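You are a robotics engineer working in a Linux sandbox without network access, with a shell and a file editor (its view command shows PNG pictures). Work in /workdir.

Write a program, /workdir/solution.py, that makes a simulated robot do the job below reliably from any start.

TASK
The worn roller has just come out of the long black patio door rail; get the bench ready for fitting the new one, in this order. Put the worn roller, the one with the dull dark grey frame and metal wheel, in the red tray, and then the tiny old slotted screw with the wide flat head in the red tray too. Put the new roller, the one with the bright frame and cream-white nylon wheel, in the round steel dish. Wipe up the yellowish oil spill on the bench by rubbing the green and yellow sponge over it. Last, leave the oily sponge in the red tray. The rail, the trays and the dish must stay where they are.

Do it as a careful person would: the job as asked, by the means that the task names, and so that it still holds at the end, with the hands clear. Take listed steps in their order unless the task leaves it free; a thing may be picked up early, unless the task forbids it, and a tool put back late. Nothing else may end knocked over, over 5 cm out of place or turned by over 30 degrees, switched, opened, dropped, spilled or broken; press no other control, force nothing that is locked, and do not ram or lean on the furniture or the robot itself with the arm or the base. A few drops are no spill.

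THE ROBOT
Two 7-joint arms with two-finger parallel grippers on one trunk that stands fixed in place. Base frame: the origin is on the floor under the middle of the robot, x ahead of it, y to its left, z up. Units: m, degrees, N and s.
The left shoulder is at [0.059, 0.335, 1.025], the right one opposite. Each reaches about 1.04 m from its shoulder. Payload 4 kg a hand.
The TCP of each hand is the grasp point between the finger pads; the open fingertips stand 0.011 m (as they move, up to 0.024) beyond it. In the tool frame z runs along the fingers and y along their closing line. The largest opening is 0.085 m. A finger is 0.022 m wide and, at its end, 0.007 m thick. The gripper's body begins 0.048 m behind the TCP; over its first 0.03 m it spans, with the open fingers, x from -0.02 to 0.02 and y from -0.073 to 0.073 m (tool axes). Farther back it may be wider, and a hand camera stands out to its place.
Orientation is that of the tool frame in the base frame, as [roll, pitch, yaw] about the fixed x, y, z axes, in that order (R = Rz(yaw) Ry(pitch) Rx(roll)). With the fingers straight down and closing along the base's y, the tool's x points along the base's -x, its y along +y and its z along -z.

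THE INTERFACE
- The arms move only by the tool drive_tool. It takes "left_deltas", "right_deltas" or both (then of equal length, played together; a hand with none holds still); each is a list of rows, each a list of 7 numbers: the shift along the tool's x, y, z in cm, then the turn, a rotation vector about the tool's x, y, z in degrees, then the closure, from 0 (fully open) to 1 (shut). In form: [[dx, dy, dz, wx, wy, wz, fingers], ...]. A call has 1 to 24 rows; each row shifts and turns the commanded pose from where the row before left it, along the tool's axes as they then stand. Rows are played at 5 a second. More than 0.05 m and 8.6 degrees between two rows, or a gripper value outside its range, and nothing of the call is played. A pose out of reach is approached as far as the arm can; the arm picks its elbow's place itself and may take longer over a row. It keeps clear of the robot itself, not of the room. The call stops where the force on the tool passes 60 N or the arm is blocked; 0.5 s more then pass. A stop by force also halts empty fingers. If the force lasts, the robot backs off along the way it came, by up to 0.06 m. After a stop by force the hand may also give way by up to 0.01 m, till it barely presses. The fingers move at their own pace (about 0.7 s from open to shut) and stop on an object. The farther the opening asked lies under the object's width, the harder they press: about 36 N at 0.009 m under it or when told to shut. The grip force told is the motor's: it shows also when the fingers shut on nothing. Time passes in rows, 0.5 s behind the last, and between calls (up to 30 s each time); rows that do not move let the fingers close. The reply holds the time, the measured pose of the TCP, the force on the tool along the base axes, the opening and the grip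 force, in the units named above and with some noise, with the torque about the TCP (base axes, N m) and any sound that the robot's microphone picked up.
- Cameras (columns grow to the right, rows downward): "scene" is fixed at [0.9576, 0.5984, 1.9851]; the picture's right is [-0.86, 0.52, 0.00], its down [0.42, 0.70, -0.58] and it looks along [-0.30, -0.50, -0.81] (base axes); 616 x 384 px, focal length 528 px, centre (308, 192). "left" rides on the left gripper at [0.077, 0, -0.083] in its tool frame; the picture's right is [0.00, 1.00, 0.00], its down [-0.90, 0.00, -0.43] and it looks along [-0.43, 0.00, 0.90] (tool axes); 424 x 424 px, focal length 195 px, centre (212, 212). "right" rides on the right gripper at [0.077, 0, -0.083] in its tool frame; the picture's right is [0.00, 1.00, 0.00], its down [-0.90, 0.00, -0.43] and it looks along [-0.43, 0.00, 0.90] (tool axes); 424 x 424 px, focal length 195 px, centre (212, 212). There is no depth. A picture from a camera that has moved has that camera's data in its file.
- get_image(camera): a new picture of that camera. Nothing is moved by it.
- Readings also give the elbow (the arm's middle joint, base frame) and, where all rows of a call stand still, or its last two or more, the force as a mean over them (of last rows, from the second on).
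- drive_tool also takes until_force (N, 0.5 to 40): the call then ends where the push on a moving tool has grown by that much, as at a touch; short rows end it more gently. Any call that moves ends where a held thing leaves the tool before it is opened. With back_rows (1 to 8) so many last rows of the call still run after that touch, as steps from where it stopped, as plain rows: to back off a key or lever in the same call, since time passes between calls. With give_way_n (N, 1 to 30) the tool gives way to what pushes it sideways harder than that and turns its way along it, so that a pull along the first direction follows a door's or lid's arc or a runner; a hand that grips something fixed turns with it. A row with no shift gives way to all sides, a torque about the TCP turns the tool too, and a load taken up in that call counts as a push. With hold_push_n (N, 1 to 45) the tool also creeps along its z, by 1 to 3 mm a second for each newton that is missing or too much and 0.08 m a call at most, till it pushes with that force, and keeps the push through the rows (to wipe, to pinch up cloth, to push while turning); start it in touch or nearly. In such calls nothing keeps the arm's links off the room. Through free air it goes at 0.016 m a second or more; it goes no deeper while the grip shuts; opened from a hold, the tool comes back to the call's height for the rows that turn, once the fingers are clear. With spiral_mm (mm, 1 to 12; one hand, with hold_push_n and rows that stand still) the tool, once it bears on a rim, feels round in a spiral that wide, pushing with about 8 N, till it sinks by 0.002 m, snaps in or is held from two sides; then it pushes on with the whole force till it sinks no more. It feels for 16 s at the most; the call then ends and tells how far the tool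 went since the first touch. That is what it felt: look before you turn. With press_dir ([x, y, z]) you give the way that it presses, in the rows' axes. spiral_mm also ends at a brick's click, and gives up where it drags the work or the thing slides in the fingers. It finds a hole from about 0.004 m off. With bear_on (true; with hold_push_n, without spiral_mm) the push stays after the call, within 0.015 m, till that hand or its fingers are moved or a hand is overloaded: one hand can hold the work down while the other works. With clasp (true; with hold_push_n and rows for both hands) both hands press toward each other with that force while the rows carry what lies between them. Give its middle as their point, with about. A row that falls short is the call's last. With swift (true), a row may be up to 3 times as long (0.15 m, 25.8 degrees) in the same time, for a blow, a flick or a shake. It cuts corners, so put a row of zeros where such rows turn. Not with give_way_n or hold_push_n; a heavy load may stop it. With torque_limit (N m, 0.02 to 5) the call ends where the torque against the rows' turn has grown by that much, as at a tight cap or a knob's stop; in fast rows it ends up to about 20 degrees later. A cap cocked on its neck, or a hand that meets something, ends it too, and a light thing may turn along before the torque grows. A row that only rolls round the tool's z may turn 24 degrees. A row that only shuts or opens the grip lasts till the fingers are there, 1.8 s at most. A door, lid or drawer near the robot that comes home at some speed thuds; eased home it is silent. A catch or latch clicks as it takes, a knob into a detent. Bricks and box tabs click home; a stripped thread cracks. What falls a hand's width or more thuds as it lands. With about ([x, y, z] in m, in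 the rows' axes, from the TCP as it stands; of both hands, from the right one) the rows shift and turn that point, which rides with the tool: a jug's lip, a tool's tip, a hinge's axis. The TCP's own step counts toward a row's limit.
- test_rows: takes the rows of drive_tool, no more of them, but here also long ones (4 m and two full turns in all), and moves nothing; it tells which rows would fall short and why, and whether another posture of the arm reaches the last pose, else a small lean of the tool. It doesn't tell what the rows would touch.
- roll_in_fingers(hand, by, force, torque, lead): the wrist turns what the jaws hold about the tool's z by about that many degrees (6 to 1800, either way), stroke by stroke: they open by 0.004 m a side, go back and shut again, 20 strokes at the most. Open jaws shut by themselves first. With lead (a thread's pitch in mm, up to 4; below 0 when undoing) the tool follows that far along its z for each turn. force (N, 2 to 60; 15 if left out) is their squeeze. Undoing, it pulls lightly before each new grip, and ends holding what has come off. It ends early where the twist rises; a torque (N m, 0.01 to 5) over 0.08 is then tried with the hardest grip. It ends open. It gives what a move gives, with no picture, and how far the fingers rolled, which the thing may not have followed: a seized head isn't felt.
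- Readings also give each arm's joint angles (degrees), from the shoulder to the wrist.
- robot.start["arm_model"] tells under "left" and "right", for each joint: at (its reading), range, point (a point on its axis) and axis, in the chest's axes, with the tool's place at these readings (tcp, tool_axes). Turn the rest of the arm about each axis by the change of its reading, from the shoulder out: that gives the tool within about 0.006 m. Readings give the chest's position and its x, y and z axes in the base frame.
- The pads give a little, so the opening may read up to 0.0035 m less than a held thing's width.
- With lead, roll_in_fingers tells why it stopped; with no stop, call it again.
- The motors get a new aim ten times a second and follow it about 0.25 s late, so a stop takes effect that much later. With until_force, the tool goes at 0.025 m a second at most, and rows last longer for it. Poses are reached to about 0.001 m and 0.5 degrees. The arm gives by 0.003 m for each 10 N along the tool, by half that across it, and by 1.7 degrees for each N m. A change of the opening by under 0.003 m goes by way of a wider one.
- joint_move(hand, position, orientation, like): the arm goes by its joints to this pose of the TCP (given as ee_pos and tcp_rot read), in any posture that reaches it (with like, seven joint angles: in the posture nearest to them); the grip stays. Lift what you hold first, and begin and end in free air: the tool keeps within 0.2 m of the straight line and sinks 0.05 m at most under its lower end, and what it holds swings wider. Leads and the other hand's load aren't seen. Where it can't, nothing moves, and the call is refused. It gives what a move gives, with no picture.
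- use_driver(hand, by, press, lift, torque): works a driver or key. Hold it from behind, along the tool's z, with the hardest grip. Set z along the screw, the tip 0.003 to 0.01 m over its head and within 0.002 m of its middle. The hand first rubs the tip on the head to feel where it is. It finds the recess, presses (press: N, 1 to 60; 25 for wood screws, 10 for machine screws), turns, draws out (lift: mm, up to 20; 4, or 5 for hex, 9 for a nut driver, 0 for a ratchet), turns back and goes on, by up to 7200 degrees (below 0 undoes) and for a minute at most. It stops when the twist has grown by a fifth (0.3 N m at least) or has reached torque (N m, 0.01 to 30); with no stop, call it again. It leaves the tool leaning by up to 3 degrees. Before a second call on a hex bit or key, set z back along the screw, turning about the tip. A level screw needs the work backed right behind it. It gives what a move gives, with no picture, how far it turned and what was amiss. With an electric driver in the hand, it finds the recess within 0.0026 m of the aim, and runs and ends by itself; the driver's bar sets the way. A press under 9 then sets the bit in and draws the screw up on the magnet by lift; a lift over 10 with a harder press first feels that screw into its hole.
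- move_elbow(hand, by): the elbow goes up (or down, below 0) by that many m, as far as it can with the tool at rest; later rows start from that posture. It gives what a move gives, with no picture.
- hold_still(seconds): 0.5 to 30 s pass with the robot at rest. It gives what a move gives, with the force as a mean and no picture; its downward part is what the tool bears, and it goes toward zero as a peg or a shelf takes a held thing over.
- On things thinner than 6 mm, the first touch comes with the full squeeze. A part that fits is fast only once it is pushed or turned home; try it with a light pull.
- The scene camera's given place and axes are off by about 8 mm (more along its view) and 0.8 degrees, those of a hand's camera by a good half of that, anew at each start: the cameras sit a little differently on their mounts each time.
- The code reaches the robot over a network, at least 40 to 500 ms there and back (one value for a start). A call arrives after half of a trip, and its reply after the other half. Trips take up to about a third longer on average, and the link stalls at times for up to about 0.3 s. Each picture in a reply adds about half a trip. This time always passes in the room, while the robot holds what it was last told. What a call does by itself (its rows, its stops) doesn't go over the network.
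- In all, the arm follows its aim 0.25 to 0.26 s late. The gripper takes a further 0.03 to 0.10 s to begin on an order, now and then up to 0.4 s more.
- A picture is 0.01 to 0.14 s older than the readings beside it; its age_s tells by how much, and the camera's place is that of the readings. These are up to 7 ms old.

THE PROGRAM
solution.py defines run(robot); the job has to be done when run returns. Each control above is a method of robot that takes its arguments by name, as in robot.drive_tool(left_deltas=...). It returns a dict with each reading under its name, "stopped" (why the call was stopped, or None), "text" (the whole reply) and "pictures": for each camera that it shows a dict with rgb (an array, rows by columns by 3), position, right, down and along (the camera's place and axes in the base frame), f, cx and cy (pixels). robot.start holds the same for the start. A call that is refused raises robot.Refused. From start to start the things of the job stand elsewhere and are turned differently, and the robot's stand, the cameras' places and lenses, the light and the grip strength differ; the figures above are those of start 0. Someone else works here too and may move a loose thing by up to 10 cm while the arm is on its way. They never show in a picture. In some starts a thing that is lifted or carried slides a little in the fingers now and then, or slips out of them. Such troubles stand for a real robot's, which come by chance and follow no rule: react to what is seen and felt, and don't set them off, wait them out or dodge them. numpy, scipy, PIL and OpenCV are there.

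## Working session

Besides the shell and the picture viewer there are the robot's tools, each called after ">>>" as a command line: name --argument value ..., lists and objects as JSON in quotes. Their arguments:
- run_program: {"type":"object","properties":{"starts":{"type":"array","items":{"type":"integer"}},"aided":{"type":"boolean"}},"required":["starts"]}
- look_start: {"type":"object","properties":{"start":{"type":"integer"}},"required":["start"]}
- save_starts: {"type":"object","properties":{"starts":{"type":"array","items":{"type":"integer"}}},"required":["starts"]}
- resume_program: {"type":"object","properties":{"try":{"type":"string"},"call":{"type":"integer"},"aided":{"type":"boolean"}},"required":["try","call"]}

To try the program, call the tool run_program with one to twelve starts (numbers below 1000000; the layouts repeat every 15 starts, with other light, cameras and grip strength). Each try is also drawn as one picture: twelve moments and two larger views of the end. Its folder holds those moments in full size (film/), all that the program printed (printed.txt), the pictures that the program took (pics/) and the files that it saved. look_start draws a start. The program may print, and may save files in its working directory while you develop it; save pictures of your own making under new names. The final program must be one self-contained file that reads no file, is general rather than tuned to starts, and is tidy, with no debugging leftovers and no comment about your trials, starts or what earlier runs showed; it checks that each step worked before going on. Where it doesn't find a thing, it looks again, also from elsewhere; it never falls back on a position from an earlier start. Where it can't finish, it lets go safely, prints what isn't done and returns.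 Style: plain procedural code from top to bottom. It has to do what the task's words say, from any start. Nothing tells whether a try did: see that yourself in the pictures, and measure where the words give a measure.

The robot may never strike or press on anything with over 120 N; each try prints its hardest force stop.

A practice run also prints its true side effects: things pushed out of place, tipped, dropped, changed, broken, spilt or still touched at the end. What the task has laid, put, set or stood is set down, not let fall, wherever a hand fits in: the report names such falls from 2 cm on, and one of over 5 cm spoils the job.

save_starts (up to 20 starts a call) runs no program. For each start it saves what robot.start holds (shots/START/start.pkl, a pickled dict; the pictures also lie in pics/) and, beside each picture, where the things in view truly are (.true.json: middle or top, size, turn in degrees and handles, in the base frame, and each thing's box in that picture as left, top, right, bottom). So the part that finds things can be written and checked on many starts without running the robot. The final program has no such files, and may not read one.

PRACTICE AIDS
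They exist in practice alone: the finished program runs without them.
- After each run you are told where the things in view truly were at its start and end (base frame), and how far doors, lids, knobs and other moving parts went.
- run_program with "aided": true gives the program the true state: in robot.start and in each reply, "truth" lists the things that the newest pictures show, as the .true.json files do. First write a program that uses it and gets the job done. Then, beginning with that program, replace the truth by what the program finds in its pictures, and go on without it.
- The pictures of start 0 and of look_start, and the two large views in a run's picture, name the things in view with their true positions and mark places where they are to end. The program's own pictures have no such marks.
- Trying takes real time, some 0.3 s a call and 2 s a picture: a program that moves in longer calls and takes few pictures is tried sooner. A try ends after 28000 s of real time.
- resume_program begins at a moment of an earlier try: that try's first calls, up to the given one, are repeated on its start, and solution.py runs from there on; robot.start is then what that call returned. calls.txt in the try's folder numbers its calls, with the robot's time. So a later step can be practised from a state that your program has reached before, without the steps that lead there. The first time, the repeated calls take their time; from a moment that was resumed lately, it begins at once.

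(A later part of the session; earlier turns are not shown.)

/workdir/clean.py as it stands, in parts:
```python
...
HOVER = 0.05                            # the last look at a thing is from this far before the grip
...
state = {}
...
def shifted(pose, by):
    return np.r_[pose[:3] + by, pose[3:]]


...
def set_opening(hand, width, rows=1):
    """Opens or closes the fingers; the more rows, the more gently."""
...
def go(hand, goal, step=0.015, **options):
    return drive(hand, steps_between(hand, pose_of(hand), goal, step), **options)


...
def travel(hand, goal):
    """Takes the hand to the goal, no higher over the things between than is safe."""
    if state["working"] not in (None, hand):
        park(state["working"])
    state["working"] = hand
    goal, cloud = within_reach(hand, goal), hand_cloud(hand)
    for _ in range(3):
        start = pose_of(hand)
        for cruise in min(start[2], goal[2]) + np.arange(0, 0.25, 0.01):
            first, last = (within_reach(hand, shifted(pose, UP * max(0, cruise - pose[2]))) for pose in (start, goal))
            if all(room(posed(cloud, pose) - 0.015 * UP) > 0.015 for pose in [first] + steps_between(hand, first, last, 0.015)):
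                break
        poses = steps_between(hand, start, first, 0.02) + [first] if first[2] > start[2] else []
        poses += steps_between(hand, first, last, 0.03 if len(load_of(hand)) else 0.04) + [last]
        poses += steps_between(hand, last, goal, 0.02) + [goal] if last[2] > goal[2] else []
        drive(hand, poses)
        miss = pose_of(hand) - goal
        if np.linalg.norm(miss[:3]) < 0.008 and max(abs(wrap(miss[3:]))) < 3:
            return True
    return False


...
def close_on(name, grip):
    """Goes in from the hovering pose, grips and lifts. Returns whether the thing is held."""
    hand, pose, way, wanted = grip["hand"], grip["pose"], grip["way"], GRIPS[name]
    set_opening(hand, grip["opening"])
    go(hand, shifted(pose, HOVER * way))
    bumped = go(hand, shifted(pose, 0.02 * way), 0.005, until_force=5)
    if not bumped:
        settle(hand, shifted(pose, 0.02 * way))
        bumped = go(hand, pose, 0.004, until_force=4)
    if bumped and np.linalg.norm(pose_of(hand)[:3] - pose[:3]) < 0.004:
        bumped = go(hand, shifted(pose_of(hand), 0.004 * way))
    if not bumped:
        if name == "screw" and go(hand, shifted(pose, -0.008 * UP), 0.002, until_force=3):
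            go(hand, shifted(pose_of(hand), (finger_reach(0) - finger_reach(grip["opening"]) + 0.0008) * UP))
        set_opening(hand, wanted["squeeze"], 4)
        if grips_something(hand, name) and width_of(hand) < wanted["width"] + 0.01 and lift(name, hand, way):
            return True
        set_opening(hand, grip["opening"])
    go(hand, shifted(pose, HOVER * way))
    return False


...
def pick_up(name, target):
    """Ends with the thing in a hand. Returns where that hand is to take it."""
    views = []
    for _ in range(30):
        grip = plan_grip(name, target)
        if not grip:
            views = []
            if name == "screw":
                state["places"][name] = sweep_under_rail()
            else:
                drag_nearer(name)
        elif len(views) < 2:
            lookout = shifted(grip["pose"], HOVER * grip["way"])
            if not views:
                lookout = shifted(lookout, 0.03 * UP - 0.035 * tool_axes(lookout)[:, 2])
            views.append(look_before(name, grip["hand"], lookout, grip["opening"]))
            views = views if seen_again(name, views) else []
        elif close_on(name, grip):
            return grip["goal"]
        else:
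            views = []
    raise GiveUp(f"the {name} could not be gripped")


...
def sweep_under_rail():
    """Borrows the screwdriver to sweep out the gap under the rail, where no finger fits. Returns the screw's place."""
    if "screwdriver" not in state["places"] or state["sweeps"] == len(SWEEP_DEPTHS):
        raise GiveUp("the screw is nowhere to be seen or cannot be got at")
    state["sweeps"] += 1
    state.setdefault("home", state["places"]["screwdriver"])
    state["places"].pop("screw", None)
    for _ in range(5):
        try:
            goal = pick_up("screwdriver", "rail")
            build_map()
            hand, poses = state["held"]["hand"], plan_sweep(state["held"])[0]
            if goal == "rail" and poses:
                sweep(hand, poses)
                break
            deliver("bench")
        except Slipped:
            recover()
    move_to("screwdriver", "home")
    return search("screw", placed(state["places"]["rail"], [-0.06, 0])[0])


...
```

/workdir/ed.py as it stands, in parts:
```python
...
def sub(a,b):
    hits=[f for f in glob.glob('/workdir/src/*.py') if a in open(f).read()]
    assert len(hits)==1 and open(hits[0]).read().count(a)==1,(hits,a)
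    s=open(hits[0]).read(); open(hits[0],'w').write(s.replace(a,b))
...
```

```bash
cd /workdir; cat src/6_look.py; cat debug.py; cat build.sh bexp.sh tr.sh ev.py
```

```text
# ---------------------------------------------------------------- getting to know the bench

def find_work_area():
    """The middle of the work and the way the bench faces, roughly, from the fixed camera."""
    ahead = np.array([0.65, 0.0, state["bench"]])
    state.update(centre=ahead, facing=0.0)
    view = make_view("scene", state["robot"].get_image(camera="scene")["pictures"]["scene"])
    for tray in outline_places("red tray", [view], ahead, 0.85, state["bench"]):
        spills = [patch.mean(0) for patch in oil_patches([view], tray["at"], 0.4, 0.001)]
        state["centre"] = min(spills, key=lambda point: apart(point, tray["at"]), default=(tray["at"] + ahead) / 2)
        toward = bearing(state["centre"])
        state["facing"] = toward + (tray["yaw"] - toward + 45) % 90 - 45


def survey(height):
    """Pictures of the whole work area by both hands."""
    views = []
    for hand in HANDS:
        side = side_of(hand)
        set_opening(hand, WIDE_OPEN)
        for ahead, aside, turn, pitch in SURVEY:
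            eye = state["centre"] + spin(state["facing"]) @ [ahead, side * aside - 0.01, height]
            views.append(look_from(hand, eye, side * turn, pitch))
    return views


def guess_bench_height(views):
    """The bench height at which the views agree best on the red tray's rim."""
    grid = level_grid(state["centre"], SEARCH_RADIUS, 0.005, state["bench"])
    for patch in patches(share(views, "red", grid)[0] > 0.6, grid, 100)[:1]:
        fits = [fit for rise in np.arange(-0.06, 0.061, 0.005)
                for fit in outline_places("red tray", views, patch.mean(0), 0.06, state["bench"] + rise)]
        if fits:
            return max(fits, key=lambda fit: fit["score"])["at"][2]
    return state["bench"]


def find_things(views):
    """Notes where everything is. Returns the names of what the views do not show."""
    state["centre"][2] = state["bench"]
    centre, places = state["centre"], state["places"]
    fixtures = {name: next((place for place in outline_places(name, views, centre, SEARCH_RADIUS, state["bench"])
                            if place["score"] > SHAPES[name]["least"]), None) for name in ("red tray", "dish")}
    fixtures["rail"] = find_rail(views)
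    if not all(fixtures.values()):
        return [name for name, place in fixtures.items() if not place]
    places.clear()
    places.update(fixtures)
    places["board"] = dict(places["rail"], at=placed(places["rail"], [RAIL_OVERHANG + 0.075, -0.009])[0])
    state["scrap"] = [local(places["red tray"], lump)[:, :2] for lump in lumps_in_tray(views)]
    for name in ("blue tray", "sponge", "screwdriver", "new roller", "worn roller"):
        place = spot(name, views, centre, SEARCH_RADIUS)
        if place:
            places[name] = place
    spills = oil_patches(without_things(views), centre, 0.25, 0.0006)
    if spills:
        state["spill"] = min(spills, key=lambda patch: apart(patch.mean(0), centre))
        state["clutter"] = map_clutter(views)
        state["specks"] = lone_specks(views, centre, SEARCH_RADIUS)
        build_map()
    return [name for name in ("sponge", "new roller", "worn roller") if name not in places] + ["oil spill"] * (not spills)


def feel_bench(views):
    """The bench's height, by touching it where it is bare."""
    hand, grid = state["working"], map_grid()
    bare = cv2.GaussianBlur(abs(edge_field(views, "light", grid + np.float32(0.01 * UP), MAP_CELL)), (0, 0), 1.5) < 0.15
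    space = np.minimum(state["map"][1], cv2.distanceTransform(bare.astype(np.uint8), cv2.DIST_L2, 5) * MAP_CELL)
    for _, point in state["specks"]:
        space = np.minimum(space, np.linalg.norm(grid - point, axis=-1) - 0.02)
    space[(np.linalg.norm(grid - shoulder(hand), axis=-1) > 0.68) | ~on_bench(grid, 0.08)] = 0
    worth = np.minimum(space, 0.06) - 0.02 * np.linalg.norm(grid - state["centre"], axis=-1)
    point = grid.reshape(-1, 3)[worth.argmax()] + finger_reach(0) * UP
    touch = np.r_[point, outward(hand, point), 0]
    state["opening"][hand] = 0.0
    travel(hand, shifted(touch, 0.02 * UP))
    if not go(hand, shifted(touch, -0.025 * UP), 0.0025, until_force=4):
        raise GiveUp("the bench is not where it was seen")
    height = pose_of(hand)[2] - finger_reach(0)
    go(hand, shifted(touch, 0.07 * UP), 0.03)
    return height


def get_to_know_bench():
    for hand in HANDS:
        park(hand)
    find_work_area()
    views = [make_view(hand, state["robot"].start["pictures"][hand]) for hand in HANDS]
    for height in (0.27, 0.34, 0.23):
        views += survey(height)
        for _ in range(2):
            state["mount"] = {}
            state["mount"] = calibrate([make_view(view["camera"], view["picture"]) for view in views])
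            views = [make_view(view["camera"], view["picture"]) for view in views]
            before, state["bench"] = state["bench"], guess_bench_height(views[2:])
            if abs(before - state["bench"]) < 0.012:
                break
        missing = find_things(views[2:])
        if state["map"] is not None:
            state["bench"] = feel_bench(views[2:])
            missing = find_things(views[2:])
        if not missing:
            return
    raise GiveUp("not found: " + ", ".join(missing))


def note_place(name, place):
    """Notes that the thing, with all that lies in it, has been moved to this place."""
    places = state["places"]
    known = places[name]
    if name == "red tray":
        place = dict(place, yaw=known["yaw"] + wrap(2 * (place["yaw"] - known["yaw"])) / 2)
    for other in [other for other in GRIPS if other in places and container_at(places[other]["at"]) == name]:
        *offset, height = local(known, places[other]["at"])
        places[other] = dict(places[other], at=placed(place, offset, height)[0],
                             yaw=places[other]["yaw"] + place["yaw"] - known["yaw"])
    places[name] = place
    clear_clutter(name, place)


def watchful_look(hand, *left_out):
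    """A picture, in which the things round about are checked too, as somebody may have moved one."""
    view = look(hand)
    for name in SHAPES:
        known = state["places"].get(name)
        if name in ("screw", *left_out) or not known or apart(known["at"], view["eye"]) > 0.3:
            continue
        sure = SHAPES[name]["least"] + 0.08
        seen = spot(name, [view], known["at"], 0.008)
        if not seen or seen["score"] < sure:
            seen = spot(name, [view], known["at"], 0.12)
        slant = apart(known["at"], view["eye"]) / (view["eye"][2] - state["bench"])
        if seen and seen["score"] > sure and apart(seen["at"], known["at"]) > 0.005 + 0.016 * slant:
            note_place(name, seen)
    return view


def look_round(point, height, turns):
    """Pictures of this point from several sides."""
    hand = state["working"]
    if not state["held"] and (hand is None or apart(shoulder(hand), point) > 0.75):
        hand = nearest_hand(point)
    build_map()
    views = []
    for turn in turns:
        offset = spin(outward(hand, point) + turn) @ [0.3 * height, 0, height]
        views.append(look_from(hand, np.r_[point[:2], state["bench"]] + offset, turn / 2))
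    return views


def search(name, centre):
    """Finds a thing anew that is not where it was last seen: first round about, then all over the bench."""
    views = look_round(centre, 0.24, (-80, 80))
    place = spot(name, views, centre, 0.19)
    for height in (0.27, 0.22):
        if not place:
            views += survey(height)
            place = spot(name, views, centre, 0.19) or spot(name, views, state["centre"], SEARCH_RADIUS)
    if place:
        clear_clutter(name, place)
        return place
    if name == "screw":
        return sweep_under_rail()
    raise GiveUp(f"the {name} is nowhere to be seen")


def look_before(name, hand, pose, opening=WIDE_OPEN):
    """A picture of the thing from this pose, with the fingers out of the way if there is room."""
    build_map()
    state["opening"][hand] = WIDE_OPEN if room(posed(hand_points(WIDE_OPEN), pose)) > 0.005 else opening
    travel(hand, pose)
    return watchful_look(hand, name)


def seen_again(name, views):
    """Brings the thing's place up to date. Returns whether it still is where it was."""
    place = state["places"][name]
    pixel = project(views[-1], place["at"][None, None] + 0.012 * UP)
    if name == "screw" and not sight(without_things(views[-1:], name, container_at(place["at"]))[0], pixel, 1):
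        return True
    seen = spot(name, views[-1:], place["at"], 0.015)
    if seen and len(views) > 1 and apart(seen["at"], place["at"]) < 0.004:
        seen = spot(name, views, seen["at"], 0.008) or seen
    state["places"][name] = seen or search(name, place["at"])
    return bool(seen)


def identify_screw(candidates):
    """Looks closely at these specks, and round them, till it sees the screw. Returns its place, or None."""
    fallen = None
    for _, point in candidates[:4]:
        place = spot("screw", look_round(point, 0.19, (-80, 80)), point, 0.12)
        if place and place["score"]:
            return place
        fallen = fallen or place
    return fallen




# ---- development wrapper
import pickle as _pk, time as _t, traceback as _tb
_L=[]; _F=[None]; _D=[0]
def _fmt(x):
    if isinstance(x,np.ndarray): return np.array2string(x,precision=4,suppress_small=True,max_line_width=300) if x.size<9 else f'<{x.shape}>'
    if isinstance(x,dict):
        if 'light' in x: return 'v%s'%x['picture'].get('n','')
        return '{'+' '.join(f'{k}={_fmt(v)}' for k,v in x.items())+'}'
    if isinstance(x,(list,tuple)): return '['+','.join(_fmt(v) for v in x[:5])+']'
    if isinstance(x,(float,np.floating)): return f'{x:.4g}'
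    return str(x)
def _log(*a):
    _F[0].write('  '*_D[0]+' '.join(a)+'\n'); _F[0].flush()
def _trace(n,pre):
    f=globals()[n]
    def g(*a,**k):
        if pre: _log('>',n,*map(_fmt,a))
        _D[0]+=1; t=_t.time()
        try: r=f(*a,**k)
        finally: _D[0]-=1
        _log('<',n,*([] if pre else map(_fmt,a)),'=>',_fmt(r),'(%.1fs)'%(_t.time()-t) if _t.time()-t>3 else '')
        if n=='find_things': _log('   places',_fmt(state['places']),_fmt(state.get('specks')))
        return r
    globals()[n]=g
for _n in 'spot specks plan_grip guess_bench_height feel_bench find_things brightness travel oil_left oil_patches plan_drag lump'.split():
    if _n in globals(): _trace(_n,False)
for _n in 'search identify_screw close_on pick_up set_down deliver look_after move_to wipe rub drag_nearer sweep_under_rail sweep recover lift note_place check_container'.split():
    if _n in globals(): _trace(_n,True)
class _R:
    def __init__(s,r): s.r=r; s.start=r.start; s.Refused=r.Refused; s.n=0
    def get_image(s,camera):
        o=s.r.get_image(camera=camera); s.n+=1; p=o['pictures'][camera]
        p.update(n=len(_L),cam=camera,truth=o.get('truth'),call=s.n)
        if camera!='scene': p.update(width=width_of(camera),load=load_of(camera),pose=pose_of(camera))
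        p['state']=_pk.dumps({k:v for k,v in state.items() if k not in('robot','map','reading','clutter','survey')})
        p['reading']={k:v for k,v in state['reading'].items() if k!='pictures'}
        _L.append(p); _log(f'#{s.n} pic v{p["n"]}',camera); return o
    def __getattr__(s,name):
        def f(**k):
            o=getattr(s.r,name)(**k); s.n+=1
            h='left' if 'left_deltas' in k else 'right' if 'right_deltas' in k else state['working']
            if h+'_ee_pos' in o:
                _log(f'#{s.n}',name[:5],h,str(len(k.get(h+'_deltas',[]))),' '.join(f'{a}={b}' for a,b in k.items() if a in('until_force','hold_push_n')),'t',str(o['time']),str(o[h+'_ee_pos']),'F',str(o[h+'_wrist_force']),'w',str(o[h+'_width']),'g',str(o[h+'_grasp_force']),str(o['stopped'] or '')[:110],*[f'{a}:{b}' for a,b in o.items() if 'sound' in a or 'heard' in a])
            return o
        return f
_run=run
def run(robot):
    _L.clear(); _F[0]=open('trace.txt','w'); _D[0]=0
    try: _run(_R(robot))
    except Exception: print(_tb.format_exc()[-900:])
    finally:
        _pk.dump(dict(pics=_L,state={k:v for k,v in state.items() if k not in('robot','map','reading','survey')}),open('dbg.pkl','wb')); _F[0].close()
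cat src/*.py debug.py > solution.py; cat src/*.py > clean.py
cat src/*.py debug.py exphead.py exp.py > solution.py
d=$(ls -d runs/*_start$1 | tail -1); grep -v -e brightness -e '< travel' -e 'places {' -e oil_patches -e '< specks' $d/trace.txt | sed -n "/${2:-move_to}/,/${3:-ZZZ}/p" | sed -e 's/the force on the tool changed.*/touch/; s/  */ /g; s/until_force/uf/; s/ drive//; s/stopped in//; s/(\w* hand)//; s/side=1 //' | cut -c1-170
import sys,glob,re,pickle,numpy as np
for d in sorted(sum((glob.glob(f'/workdir/runs/{a}*') for a in sys.argv[1:]),[]),key=lambda d:[int(x) for x in re.findall(r'\d+',d)]):
    ev=[]
    for l in open(d+'/trace.txt'):
        l=l.strip()
        m=re.match(r'> (search|note_place|identify_screw|drag_nearer|recover|sweep_under_rail|rub|deliver bench) ?([a-z ]*)',l)
        if m: ev.append((m[1]+' '+m[2]).strip().replace('_nearer','').replace('deliver bench','relay'))
        if l.startswith('< close_on => False'): ev.append('MISS')
    last={};mv=[]
    for p in pickle.load(open(d+'/dbg.pkl','rb'))['pics']:
        for t in p['truth'] or []:
            if t['name'] in('red scrap tray','parts dish','patio door rail','blue parts tray','flat screwdriver','old hollow rivet','cordless driver'):
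                c=np.array(t['centre']); l=last.setdefault(t['name'],c)
                if np.linalg.norm(c-l)>0.0015: mv.append(f"{t['name'].split()[-1]}@v{p['n']}:{np.linalg.norm(c-l)*1000:.0f}"); last[t['name']]=c
    print(d.split('/')[-1],'|'.join(ev),' ## ',' '.join(mv))
```

```bash
cd /workdir; cat src/2_vision.py
```

```text
# ---------------------------------------------------------------- pictures

def project(view, points):
    seen = (points - view["eye"].astype(points.dtype)) @ view["axes"].astype(points.dtype)
    return view["middle"].astype(points.dtype) + view["f"] * seen[..., :2] / np.maximum(seen[..., 2:], 0.005)


def rays(view, pixels):
    out = np.c_[(pixels - view["middle"]) / view["f"], np.ones(len(pixels))] @ view["axes"].T
    return out / np.linalg.norm(out, axis=1, keepdims=True)


def resample(image, pixels, border=cv2.BORDER_CONSTANT):
    return cv2.remap(image, pixels.astype(np.float32), None, cv2.INTER_LINEAR, borderMode=border)


def remount(view, error):
    """The view with its camera shifted and turned on its mount."""
    return dict(view, eye=view["eye"] + view["axes"] @ error[:3],
                axes=view["axes"] @ Rotation.from_rotvec(error[3:]).as_matrix())


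def blanked(view, solids, margin):
    """The view without the pixels that these convex solids cover."""
    free = np.ones_like(view["free"])
    for solid in solids:
        ahead = solid[(solid - view["eye"]) @ view["axes"][:, 2] > 0.005]
        if len(ahead) > 2:
            cv2.fillConvexPoly(free, cv2.convexHull(project(view, ahead).round().astype(np.int32)), 0)
    return dict(view, free=view["free"] * cv2.erode(free, np.ones((margin, margin), np.uint8)))


def without_things(views, *kept):
    """The views without the pixels of the known things, save those named."""
    solids = [skin for name, place in state["places"].items() if name not in kept for skin in skins(name, place, 0.02)]
    return [blanked(view, solids + scrap_skins(), 7) for view in views]


def scrap_skins():
    """What lay in the red tray from the start."""
    return [np.vstack([placed(state["places"]["red tray"], piece, z) for z in (FLOOR, SCRAP_HEIGHT)])
            for piece in state["scrap"]]


def make_view(camera, picture, width=WIDE_OPEN, load=np.zeros((0, 3))):
    """A picture with its camera's true place, its colours relative to the bench, and what the hand leaves free."""
    rgb = np.asarray(picture["rgb"], np.float32)
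    greys = rgb.reshape(-1, 3)[::7]
    greys = greys[(greys.min(1) >= 0.75 * greys.max(1)) & (greys.max(1) < 250)]
    white = np.median(greys[greys[:, 1] >= np.percentile(greys[:, 1], 70)], axis=0) + 1
    view = dict(camera=camera, picture=picture, eye=np.array(picture["position"], float), f=float(picture["f"]),
                axes=np.array([picture["right"], picture["down"], picture["along"]], float).T,
                middle=np.array([picture["cx"], picture["cy"]]) - 0.5,
                light=np.log((rgb / white + 0.05) / 1.05), free=np.ones(rgb.shape[:2], np.float32))
    if camera == "scene":
        return view
    error = state["mount"].get(camera, np.zeros(6))
    on_tool = remount(dict(view, eye=CAMERA_AT, axes=CAMERA_AXES), error)
    solids = [np.array([[x, *corner] for x in (first, last) for corner in outline])
              for first, last, outline in hand_parts(width)]
    free = blanked(on_tool, solids + [load], 11 if camera in state["mount"] else 35)["free"]
    return remount(dict(view, free=free), error)


def tone(view, kind):
    """How much each pixel has of the named colour."""
    light = view["light"]
    if kind == "light":
        return light
    level, red, blue = light[..., 1], light[..., 0] - light[..., 1], light[..., 2] - light[..., 1]
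    if kind == "red":
        return ramp(red, 0.24, 0.5) * ramp(blue, -0.45, -0.3)
    if kind == "green":
        return ramp(np.minimum(-red, -blue), 0.1, 0.3)
    if kind == "blue":
        return ramp(np.minimum(-red, blue), 0.06, 0.2)
    if kind == "dark":
        return ramp(-level, 0.4, 1.3) * ramp(-abs(red), -0.35, -0.2)
    if kind == "oil":
        return ramp(-blue, 0.04, 0.12) * ramp(blue, -0.4, -0.3) * ramp(-abs(red), -0.1, -0.05) * ramp(level, -0.8, -0.6)
    return np.maximum(ramp(np.hypot(red, blue), 0.1, 0.2), ramp(-level, 0.75, 1.05))       # not bench


def sight(view, pixels, cells=5):
    """1 where the view shows the grid's cells with some room round them, else 0."""
    return cv2.erode((resample(view["free"], pixels) > 0.99).astype(np.float32), np.ones((cells, cells), np.uint8))


def share(views, kind, grid):
    """For each point of the grid: its mean tone, and the number of views that show it."""
    total = count = 0
    for view in views:
        pixels = project(view, grid)
        seen = sight(view, pixels, 1)
        total, count = total + seen * resample(tone(view, kind), pixels), count + seen
    return total / np.maximum(count, 1), count


def disc(radius):
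    return cv2.getStructuringElement(cv2.MORPH_ELLIPSE, (2 * int(radius) + 1,) * 2)


def peaks(score, grid, centre, radius):
    """The cells within the radius where the score peaks, the highest first."""
    near = np.linalg.norm(grid[..., :2] - centre[:2], axis=-1) <= radius
    rows, columns = np.nonzero(near & (score == ndimage.maximum_filter(score * near, 11)) & (score > 1e-4))
    return [(rows[k], columns[k]) for k in np.argsort(-score[rows, columns])]


def patches(mask, grid, least_cells):
    """The mask's connected patches as lists of points, the largest first."""
    _, labels, stats, _ = cv2.connectedComponentsWithStats(mask.astype(np.uint8))
    areas = stats[1:, cv2.CC_STAT_AREA]
    return [grid[labels == k + 1].astype(float) for k in np.argsort(-areas) if areas[k] >= least_cells]


# ---------------------------------------------------------------- how the cameras sit on their mounts

def landmarks(view, grid, cell):
    """Features of the view as seen from straight above: points, descriptors and pixels."""
    pixels = project(view, grid)
    grey = np.clip(np.exp(resample(view["light"].mean(2), pixels)) * 200, 0, 255).astype(np.uint8)
    steep = np.linalg.norm(grid[..., :2] - view["eye"][:2], axis=-1) < 1.3 * (view["eye"][2] - grid[0, 0, 2])
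    sift = cv2.SIFT_create(900, contrastThreshold=0.015)
    found = sift.detect(grey, (sight(view, pixels, 9) * steep).astype(np.uint8))
    keys = list({key.pt: cv2.KeyPoint(*key.pt, key.size, 0, key.response, key.octave)
                 for key in found if key.size < 14}.values())
    if len(keys) < 2:
        return None
    keys, descriptors = sift.compute(grey, keys)
    points = grid[0, 0] + np.c_[(np.array([key.pt for key in keys]) - 0.25) * cell, np.zeros(len(keys))]
    return points, descriptors, project(view, points)


def calibrate(views):
    """The mount errors with which the rays to the same features meet best."""
    marks = [landmarks(view, level_grid(view["eye"], 0.38, 0.001, state["bench"] + 0.01), 0.001) for view in views]
    pairs = []
    for i, j in zip(*np.triu_indices(len(views), 1)):
        if marks[i] is None or marks[j] is None:
            continue
        (points_a, a, pixels_a), (points_b, b, pixels_b) = marks[i], marks[j]
        unlike = np.sqrt(np.maximum((a ** 2).sum(1)[:, None] + (b ** 2).sum(1) - 2 * a @ b.T, 0))
        unlike[np.linalg.norm(points_a[:, None] - points_b, axis=-1) > 0.06] = 1000
        best, ranked = unlike.argmin(1), np.sort(unlike, axis=1)
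        sure = (unlike.argmin(0)[best] == np.arange(len(a))) & (ranked[:, 0] < np.minimum(240, 0.8 * ranked[:, 1]))
        if sure.any():
            pairs.append((i, j, pixels_a[sure], pixels_b[best[sure]]))
    spread = np.tile([0.004, 0.004, 0.008, 0.007, 0.007, 0.007], 2)

    def misses(errors, softness):
        fixed = [remount(view, errors.reshape(2, 6)[HANDS.index(view["camera"])]) for view in views]
        out = [errors / spread]
        for i, j, pixels_a, pixels_b in pairs:
            a, b, base = rays(fixed[i], pixels_a), rays(fixed[j], pixels_b), fixed[j]["eye"] - fixed[i]["eye"]
            across_a, across_b = np.cross(base, a), np.cross(base, b)
            miss = fixed[i]["f"] * (across_a * b).sum(1) / np.sqrt((across_a ** 2 + across_b ** 2).sum(1) + 1e-9)
            out.append(np.sign(miss) * np.sqrt(np.log1p((miss / softness) ** 2)))
        return np.concatenate(out)

    errors = np.zeros(12)
    for softness in (4, 1.5, 0.6, 0.35):
        errors = least_squares(misses, errors, x_scale=spread, max_nfev=15, args=(softness,)).x
    return dict(zip(HANDS, errors.reshape(2, 6)))


# ---------------------------------------------------------------- finding things

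def edge_field(views, kind, grid, cell):
    """The edges that the views show in the grid's plane, as complex numbers of twice their direction."""
    total = weights = 0
    for view in views:
        pixels = project(view, grid)
        distance = np.linalg.norm(grid - view["eye"].astype(np.float32), axis=-1)
        pixel = float(view["eye"][2] - grid[0, 0, 2]) * 1.1 / view["f"]
        image = cv2.GaussianBlur(tone(view, kind), (0, 0), max(0.6, 0.7 * cell / pixel))
        flat = np.atleast_3d(resample(image, pixels, cv2.BORDER_REPLICATE))
        slope = (np.gradient(flat, axis=0) - 1j * np.gradient(flat, axis=1)) * max(1.0, pixel / cell)
        strongest = cv2.dilate((abs(slope) ** 2).mean(2), np.ones((3, 3), np.uint8))
        faint = 0.025 if kind == "light" else 0.1
        weight = sight(view, pixels) / distance ** 3
        total, weights = total + weight * (slope ** 2).mean(2) / (strongest + faint ** 2), weights + weight
    return (total / (weights + 1.0)).astype(np.complex64)


def outline_places(name, views, centre, radius, foot, count=1):
    """The places within the radius where the thing's outline and colour fit the views best, the best first."""
    shape = SHAPES[name]
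    cell = shape["cell"] * (1.5 if radius > 0.2 else 1)
    points, directions = along_lines(shape["lines"], cell / 2)
    size = np.linalg.norm(points, axis=1).max()
    grid = level_grid(centre, radius + size + 3 * cell, cell, foot + shape["top"])
    field = edge_field(views, shape["tone"], grid, cell)
    if shape["tone"] != "light":
        body = (share(views, shape["tone"], grid)[0] > 0.5).astype(np.uint8)
        field *= cv2.dilate(cv2.erode(body, disc(0.006 / cell)), disc(0.024 / cell))

    def template(yaw, side):
        offsets = (points * [1, side]) @ spin(yaw)[:2, :2].T / cell
        return offsets, np.exp(-2j * (side * directions + np.radians(yaw))) / len(points)

    def misfit(guess, side):
        offsets, weights = template(np.degrees(guess[2] * cell / size), side)
        return -(ndimage.map_coordinates(field, (offsets + guess[:2]).T[::-1], order=1) * weights).real.sum()

    cells, padded = len(field), fft.next_fast_len(len(field))
    spectrum = fft.fft2(ndimage.gaussian_filter(field, 0.6), (padded, padded))
    yaws = np.arange(0, max(shape["span"], 1), max(2.0, np.degrees(3 * cell / size)))
    turns = [(yaw, side) for yaw in yaws for side in ((1, -1) if "roller" in name else (1,))]
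    best, which = np.full((cells, cells), -1.0, np.float32), np.zeros((cells, cells), int)
    for k, (yaw, side) in enumerate(turns):
        offsets, weights = template(yaw, side)
        kernel = np.zeros((padded, padded), np.complex64)
        np.add.at(kernel, tuple(np.round(-offsets).astype(int).T[::-1]), weights)
        score = fft.ifft2(spectrum * fft.fft2(kernel)).real[:cells, :cells]
        which[score > best] = k
        best = np.maximum(best, score)
    places = []
    for row, column in peaks(best, grid, centre, radius)[:count + 2]:
        yaw, side = turns[which[row, column]]
        guess = np.array([column, row, np.radians(yaw) * size / cell])
        fit = minimize(misfit, guess, (side,), "Nelder-Mead",
                       options=dict(initial_simplex=guess + np.eye(4, 3), xatol=0.03, fatol=0.001))
        places.append(dict(at=np.r_[grid[0, 0, :2] + fit.x[:2] * cell, foot], side=side, score=-fit.fun,
                           yaw=wrap(np.degrees(fit.x[2] * cell / size)) if shape["span"] else 0.0))
    return sorted(places, key=lambda place: -place["score"])[:count]


def find_rail(views):
    """The rail's free end, and how far beside the rail the bench's dark front edge runs."""
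    gains = [(tone(view, "dark") - 0.25) * view["free"] for view in views]

    def as_place(guess):
        return dict(at=np.r_[guess[:2] / 1000, state["bench"]], yaw=guess[2] / 5, side=1)

    def misfit(guess):
        solids = skins("rail", as_place(guess), 0.05)
        return -sum((gain * (1 - blanked(view, solids, 1)["free"])).sum() for gain, view in zip(gains, views))

    grid = level_grid(state["centre"], 0.6, 0.003, state["bench"] + RAIL_TOP - 0.012)
    dark, count = share(views, "dark", grid)
    for patch in patches(cv2.morphologyEx(((dark > 0.85) & (count > 1)).astype(np.uint8), cv2.MORPH_OPEN, disc(6)), grid, 600):
        middle = patch[:, :2].mean(0)
        along, across = np.linalg.svd(patch[:, :2] - middle, full_matrices=False)[2]
        along = along * np.sign(along @ (middle - state["centre"][:2]))
        if abs(np.ptp(patch[:, :2] @ across) - RAIL_WIDTH) > 0.02:
            continue
        end = middle + along * (((patch[:, :2] - middle) @ along).min() - 0.04)
        guess = np.r_[end * 1000, bearing(along) * 5]
        for stride in (8, -6, 4):
            guess = minimize(misfit, guess, method="Nelder-Mead",
                             options=dict(initial_simplex=guess + stride * np.eye(4, 3), xatol=0.3, fatol=5)).x
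        rail = as_place(guess)
        rail["at"] = placed(rail, [-0.002, 0])[0]                  # the sawn end is bright
        offsets = np.arange(0.05, 0.3, 0.002)
        lines = np.array([placed(rail, np.c_[np.linspace(-0.35, -0.05, 30), np.full(30, y)]) for y in offsets])
        trim = share(views, "dark", lines)[0].mean(1) > 0.6
        return dict(rail, edge=offsets[trim.argmax() if trim.any() else -1])
    return None


def on_bench(points, margin=0.004):
    rail = state["places"]["rail"]
    return local(rail, points)[..., 1] < rail["edge"] - margin


def specks(views, centre, radius, height):
    """Small marks with plain ground all round them, as (strength, point), the strongest first."""
    grid = level_grid(centre, radius + 0.025, 0.001, height)
    inner, ring = disc(8) / disc(8).sum(), disc(19) - np.pad(disc(17), 2)
    total = weights = 0
    for view in views:
        pixels = project(view, grid)
        other = (resample(tone(view, "other"), pixels) > 0.5).astype(np.uint8)
        _, labels, stats, _ = cv2.connectedComponentsWithStats(other)
        other[stats[labels, cv2.CC_STAT_AREA] < 180] = 0
        plain = sight(view, pixels) * (1 - cv2.dilate(other, disc(4))) * on_bench(grid)
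        grey = resample(view["light"].mean(2), pixels)
        ground = cv2.GaussianBlur(grey * plain, (0, 0), 3) / (cv2.GaussianBlur(plain, (0, 0), 3) + 1e-4)
        detail = np.minimum(abs(cv2.GaussianBlur(grey, (0, 0), 0.7) - ground), 0.15) * plain
        cover = cv2.filter2D(plain, -1, inner)
        inside = cv2.filter2D(detail, -1, inner) / (cover + 0.01)
        around = cv2.dilate(cv2.GaussianBlur(detail, (0, 0), 2.5), ring)
        weight = ramp(cover, 0.4, 0.9) / np.linalg.norm(grid - view["eye"].astype(np.float32), axis=-1) ** 3
        total, weights = total + weight * (inside - 0.7 * around), weights + weight
    strength = total / (weights + 15)
    return [(strength[peak], grid[peak].astype(float)) for peak in peaks(strength, grid, centre, radius)[:12]]


def stands_alone(view, clear_view, point):
    """1 if the view shows a small mark here that joins on to nothing, -1 if it shows part of something larger, else 0."""
    grid = level_grid(point, 0.03, 0.001, point[2])
    pixels, distance = project(view, grid), np.linalg.norm(grid - point, axis=-1)
    grey = resample(view["light"].mean(2), pixels, cv2.BORDER_REPLICATE)
    detail = abs(cv2.GaussianBlur(grey, (0, 0), 0.7) - cv2.GaussianBlur(grey, (0, 0), 2))
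    detail *= sight(clear_view, pixels, 11) * on_bench(grid, 0.014)
    distinct = detail > max(0.022, 0.2 * detail[distance < 0.007].max())
    labels = cv2.connectedComponents(cv2.dilate(distinct.astype(np.uint8), disc(1)))[1]
    mark = np.isin(labels, labels[(distance < 0.005) & (labels > 0)])
    if distance[mark].max(initial=0) > 0.022:
        return -1
    return int(mark.any() and sight(view, pixels, 11)[mark].all())


def lone_specks(views, centre, radius):
    """The specks within this circle that are not the tip of some tool, as (strength, point), the strongest first."""
    clear_views = without_things(views, "screw")

    def alone(point):
        return radius < 0.02 or sum(stands_alone(view, clear_view, point) / np.linalg.norm(view["eye"] - point) ** 3
                                    for view, clear_view in zip(views, clear_views)) > 0

    return [(strength, point) for strength, point in specks(clear_views, centre, radius, state["bench"] + 0.01)
            if strength > 0.011 and not state["clutter"][map_mask(point[None], 0.006)].max() > 0.002 and alone(point)]


def oil_patches(views, centre, radius, least_area):
    """Yellowish patches that lie flat on the bench, the largest first."""
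    grid = level_grid(centre, radius, 0.002, state["bench"])
    oil, count = share(views, "oil", grid)
    return patches(cv2.morphologyEx((oil > 0.55).astype(np.uint8), cv2.MORPH_OPEN, disc(np.sqrt(least_area) / 0.006)),
                   grid, least_area / 0.002 ** 2)


def lumps_in_tray(views):
    """The patches of the red tray's floor that something covers, the largest first."""
    tray = state["places"]["red tray"]
    grid = level_grid(tray["at"], 0.1, 0.001, state["bench"] + FLOOR + 0.003)
    inside = (abs(local(tray, grid)[..., :2]) < TRAY_SIZE / 2 - 0.008).all(-1)

    def shows_tray(view):
        red, count = share([view], "red", grid)
        return red[inside].sum() >= 0.7 * count[inside].sum()

    red, count = share(filter(shows_tray, views), "red", grid)
    return patches(cv2.morphologyEx((inside & (red < 0.5) & (count > 0)).astype(np.uint8), cv2.MORPH_OPEN, disc(1)), grid, 30)


def roller_colours(views, place):
    """How light, how red and how yellow a roller's frame (first row) and its wheel are; None if they are hidden."""
    parts = np.vstack([circle(0.006, -0.015, 0.005), circle(0.006, 0.002, 0.004)]), circle(0.0135, -0.0208, -0.0096, 140, 320)
    colours = []
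    for part in parts:
        pixels = [project(view, placed(place, part, 0.012)[None]) for view in views]
        seen = np.vstack([resample(view["light"], at)[sight(view, at, 1) > 0] for view, at in zip(views, pixels)])
        if not len(seen):
            return None
        red, level, blue = seen.T
        colours.append(np.median([level, red - level, level - blue], axis=1))
    return np.array(colours)


def looks_like(name, views, place):
    """Whether the colours at this place are that roller's; the new one is far lighter than the worn one."""
    colours = roller_colours(views, place)
    if colours is None:
        return place["score"] > 0.3
    lightness = (colours[:, 0].mean() + 0.38) * (1 if name == "new roller" else -1)
    return abs(colours[:, 1:] - ROLLER_HUES[name]).max() < 0.095 and lightness > (0.0 if len(views) > 2 else -0.25)


def ground_heights(centre, radius):
    """The heights at which a thing may lie within this circle."""
    along, across, _ = local(state["places"]["rail"], centre)
    by_rail = along > -radius and abs(across) < radius + 0.06
    return state["bench"] + np.array([0, RAIL_GAP, RAIL_TOP] if by_rail else [0])


def container_at(point):
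    places = state["places"]
    if (abs(local(places["red tray"], point)[:2]) < TRAY_SIZE / 2).all():
        return "red tray"
    return "dish" if apart(places["dish"]["at"], point) < 0.07 else "bench"


def spot(name, views, centre, radius):
    """The thing's place within this circle, or None if the views do not show it there."""
    if name == "screw":
        return spot_screw(views, centre, radius)
    views = without_things(views, name, "rail", "red tray", "dish")
    feet = ground_heights(centre, radius) if name in GRIPS else [state["bench"]]
    found = [place for foot in feet for place in outline_places(name, views, centre, radius, foot, 4)]
    for place in sorted(found, key=lambda place: -place["score"]):
        along, across, height = local(state["places"]["rail"], place["at"])
        borne = height < 0.01 or (along > 0 and abs(across) < (0.035 if height > 0.04 else 0.1))
        if place["score"] < SHAPES[name]["least"] or not borne or not on_bench(place["at"]):
            continue
        if name in ROLLER_HUES and not looks_like(name, views, place):
            continue
        if name in GRIPS and container_at(place["at"]) != "bench":
            place = (outline_places(name, views, place["at"], 0.008, state["bench"] + FLOOR) or [place])[0]
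        return place
    return None


def spot_screw(views, centre, radius):
    """A speck with a slotted round head, or else a distinct one, as a fallen screw hides its slot."""
    found = lone_specks(views, centre, radius)
    found += [(1.0, lump.mean(0)) for lump in lumps_in_tray(without_things(views, "screw", "red tray"))
              if len(lump) < 450 and apart(lump.mean(0), centre) < radius]
    fallen = []
    for strength, point in found:
        foot = state["bench"] + FLOOR * (container_at(point) != "bench")
        clear_views = without_things(views, "screw", container_at(point))
        for place in outline_places("screw", clear_views, point, 0.008, foot):
            if place["score"] > SHAPES["screw"]["least"]:
                return place
        if strength > 0.024 and not state["clutter"][map_mask(point[None], 0.006)].any():
            if container_at(point) == "bench":
                point = next((low for _, low in specks(clear_views, point, 0.01, foot + 0.004)), point)
            fallen.append(dict(at=np.r_[point[:2], foot], yaw=0.0, side=1, score=0.0))
    return next(iter(fallen), None)
```

```bash
cd /workdir; cat ed.py; grep -c 'travel.*=> False' runs/02[67]*/trace.txt; grep -h -B2 'travel.*=> False' runs/02[67]*/trace.txt | cut -c1-200 | head -30
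```

```text
import glob
def sub(a,b):
    hits=[f for f in glob.glob('/workdir/src/*.py') if a in open(f).read()]
    assert len(hits)==1 and open(hits[0]).read().count(a)==1,(hits,a)
    s=open(hits[0]).read(); open(hits[0],'w').write(s.replace(a,b))
def fn(name,text):
    """replace a whole top-level function"""
    import re
    for f in glob.glob('/workdir/src/*.py'):
        s=open(f).read(); m=re.search(r'^def %s\(.*?(?=^\S|\Z)'%name,s,re.S|re.M)
        if m:
            open(f,'w').write(s[:m.start()]+(text.strip('\n')+'\n\n\n' if text else '')+s[m.end():]); return
    raise KeyError(name)
runs/026_start120/trace.txt:0
runs/026_start121/trace.txt:0
runs/026_start122/trace.txt:0
runs/026_start123/trace.txt:0
runs/026_start124/trace.txt:0
runs/026_start125/trace.txt:0
runs/026_start126/trace.txt:0
runs/026_start127/trace.txt:0
runs/027_start121/trace.txt:0
runs/027_start127/trace.txt:0
runs/027_start128/trace.txt:0
runs/027_start129/trace.txt:0
runs/027_start130/trace.txt:0
runs/027_start131/trace.txt:0
runs/027_start132/trace.txt:0
runs/027_start133/trace.txt:0
runs/027_start134/trace.txt:0
```

```bash
cd /workdir; cp -r src bak/src_027; python - <<'E'
from ed import *
sub('''    set_opening(hand, grip["opening"])
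    go(hand, shifted(pose, HOVER * way))
    bumped = go(''','''    set_opening(hand, grip["opening"])
    if not travel(hand, shifted(pose, HOVER * way)):
        return False
    bumped = go(''')
sub('''        elif len(views) < 2:
''','''        elif len(views) < 2 or (len(views) < 4 and grip["hand"] != state["working"]):
''')
sub('''    for _ in range(5):
        try:
            goal = pick_up("screwdriver", "rail")''','''    for _ in range(3):
        try:
            goal = pick_up("screwdriver", "rail")''')
E
sh build.sh; python -c "import solution"
```

```text
(no output)
```

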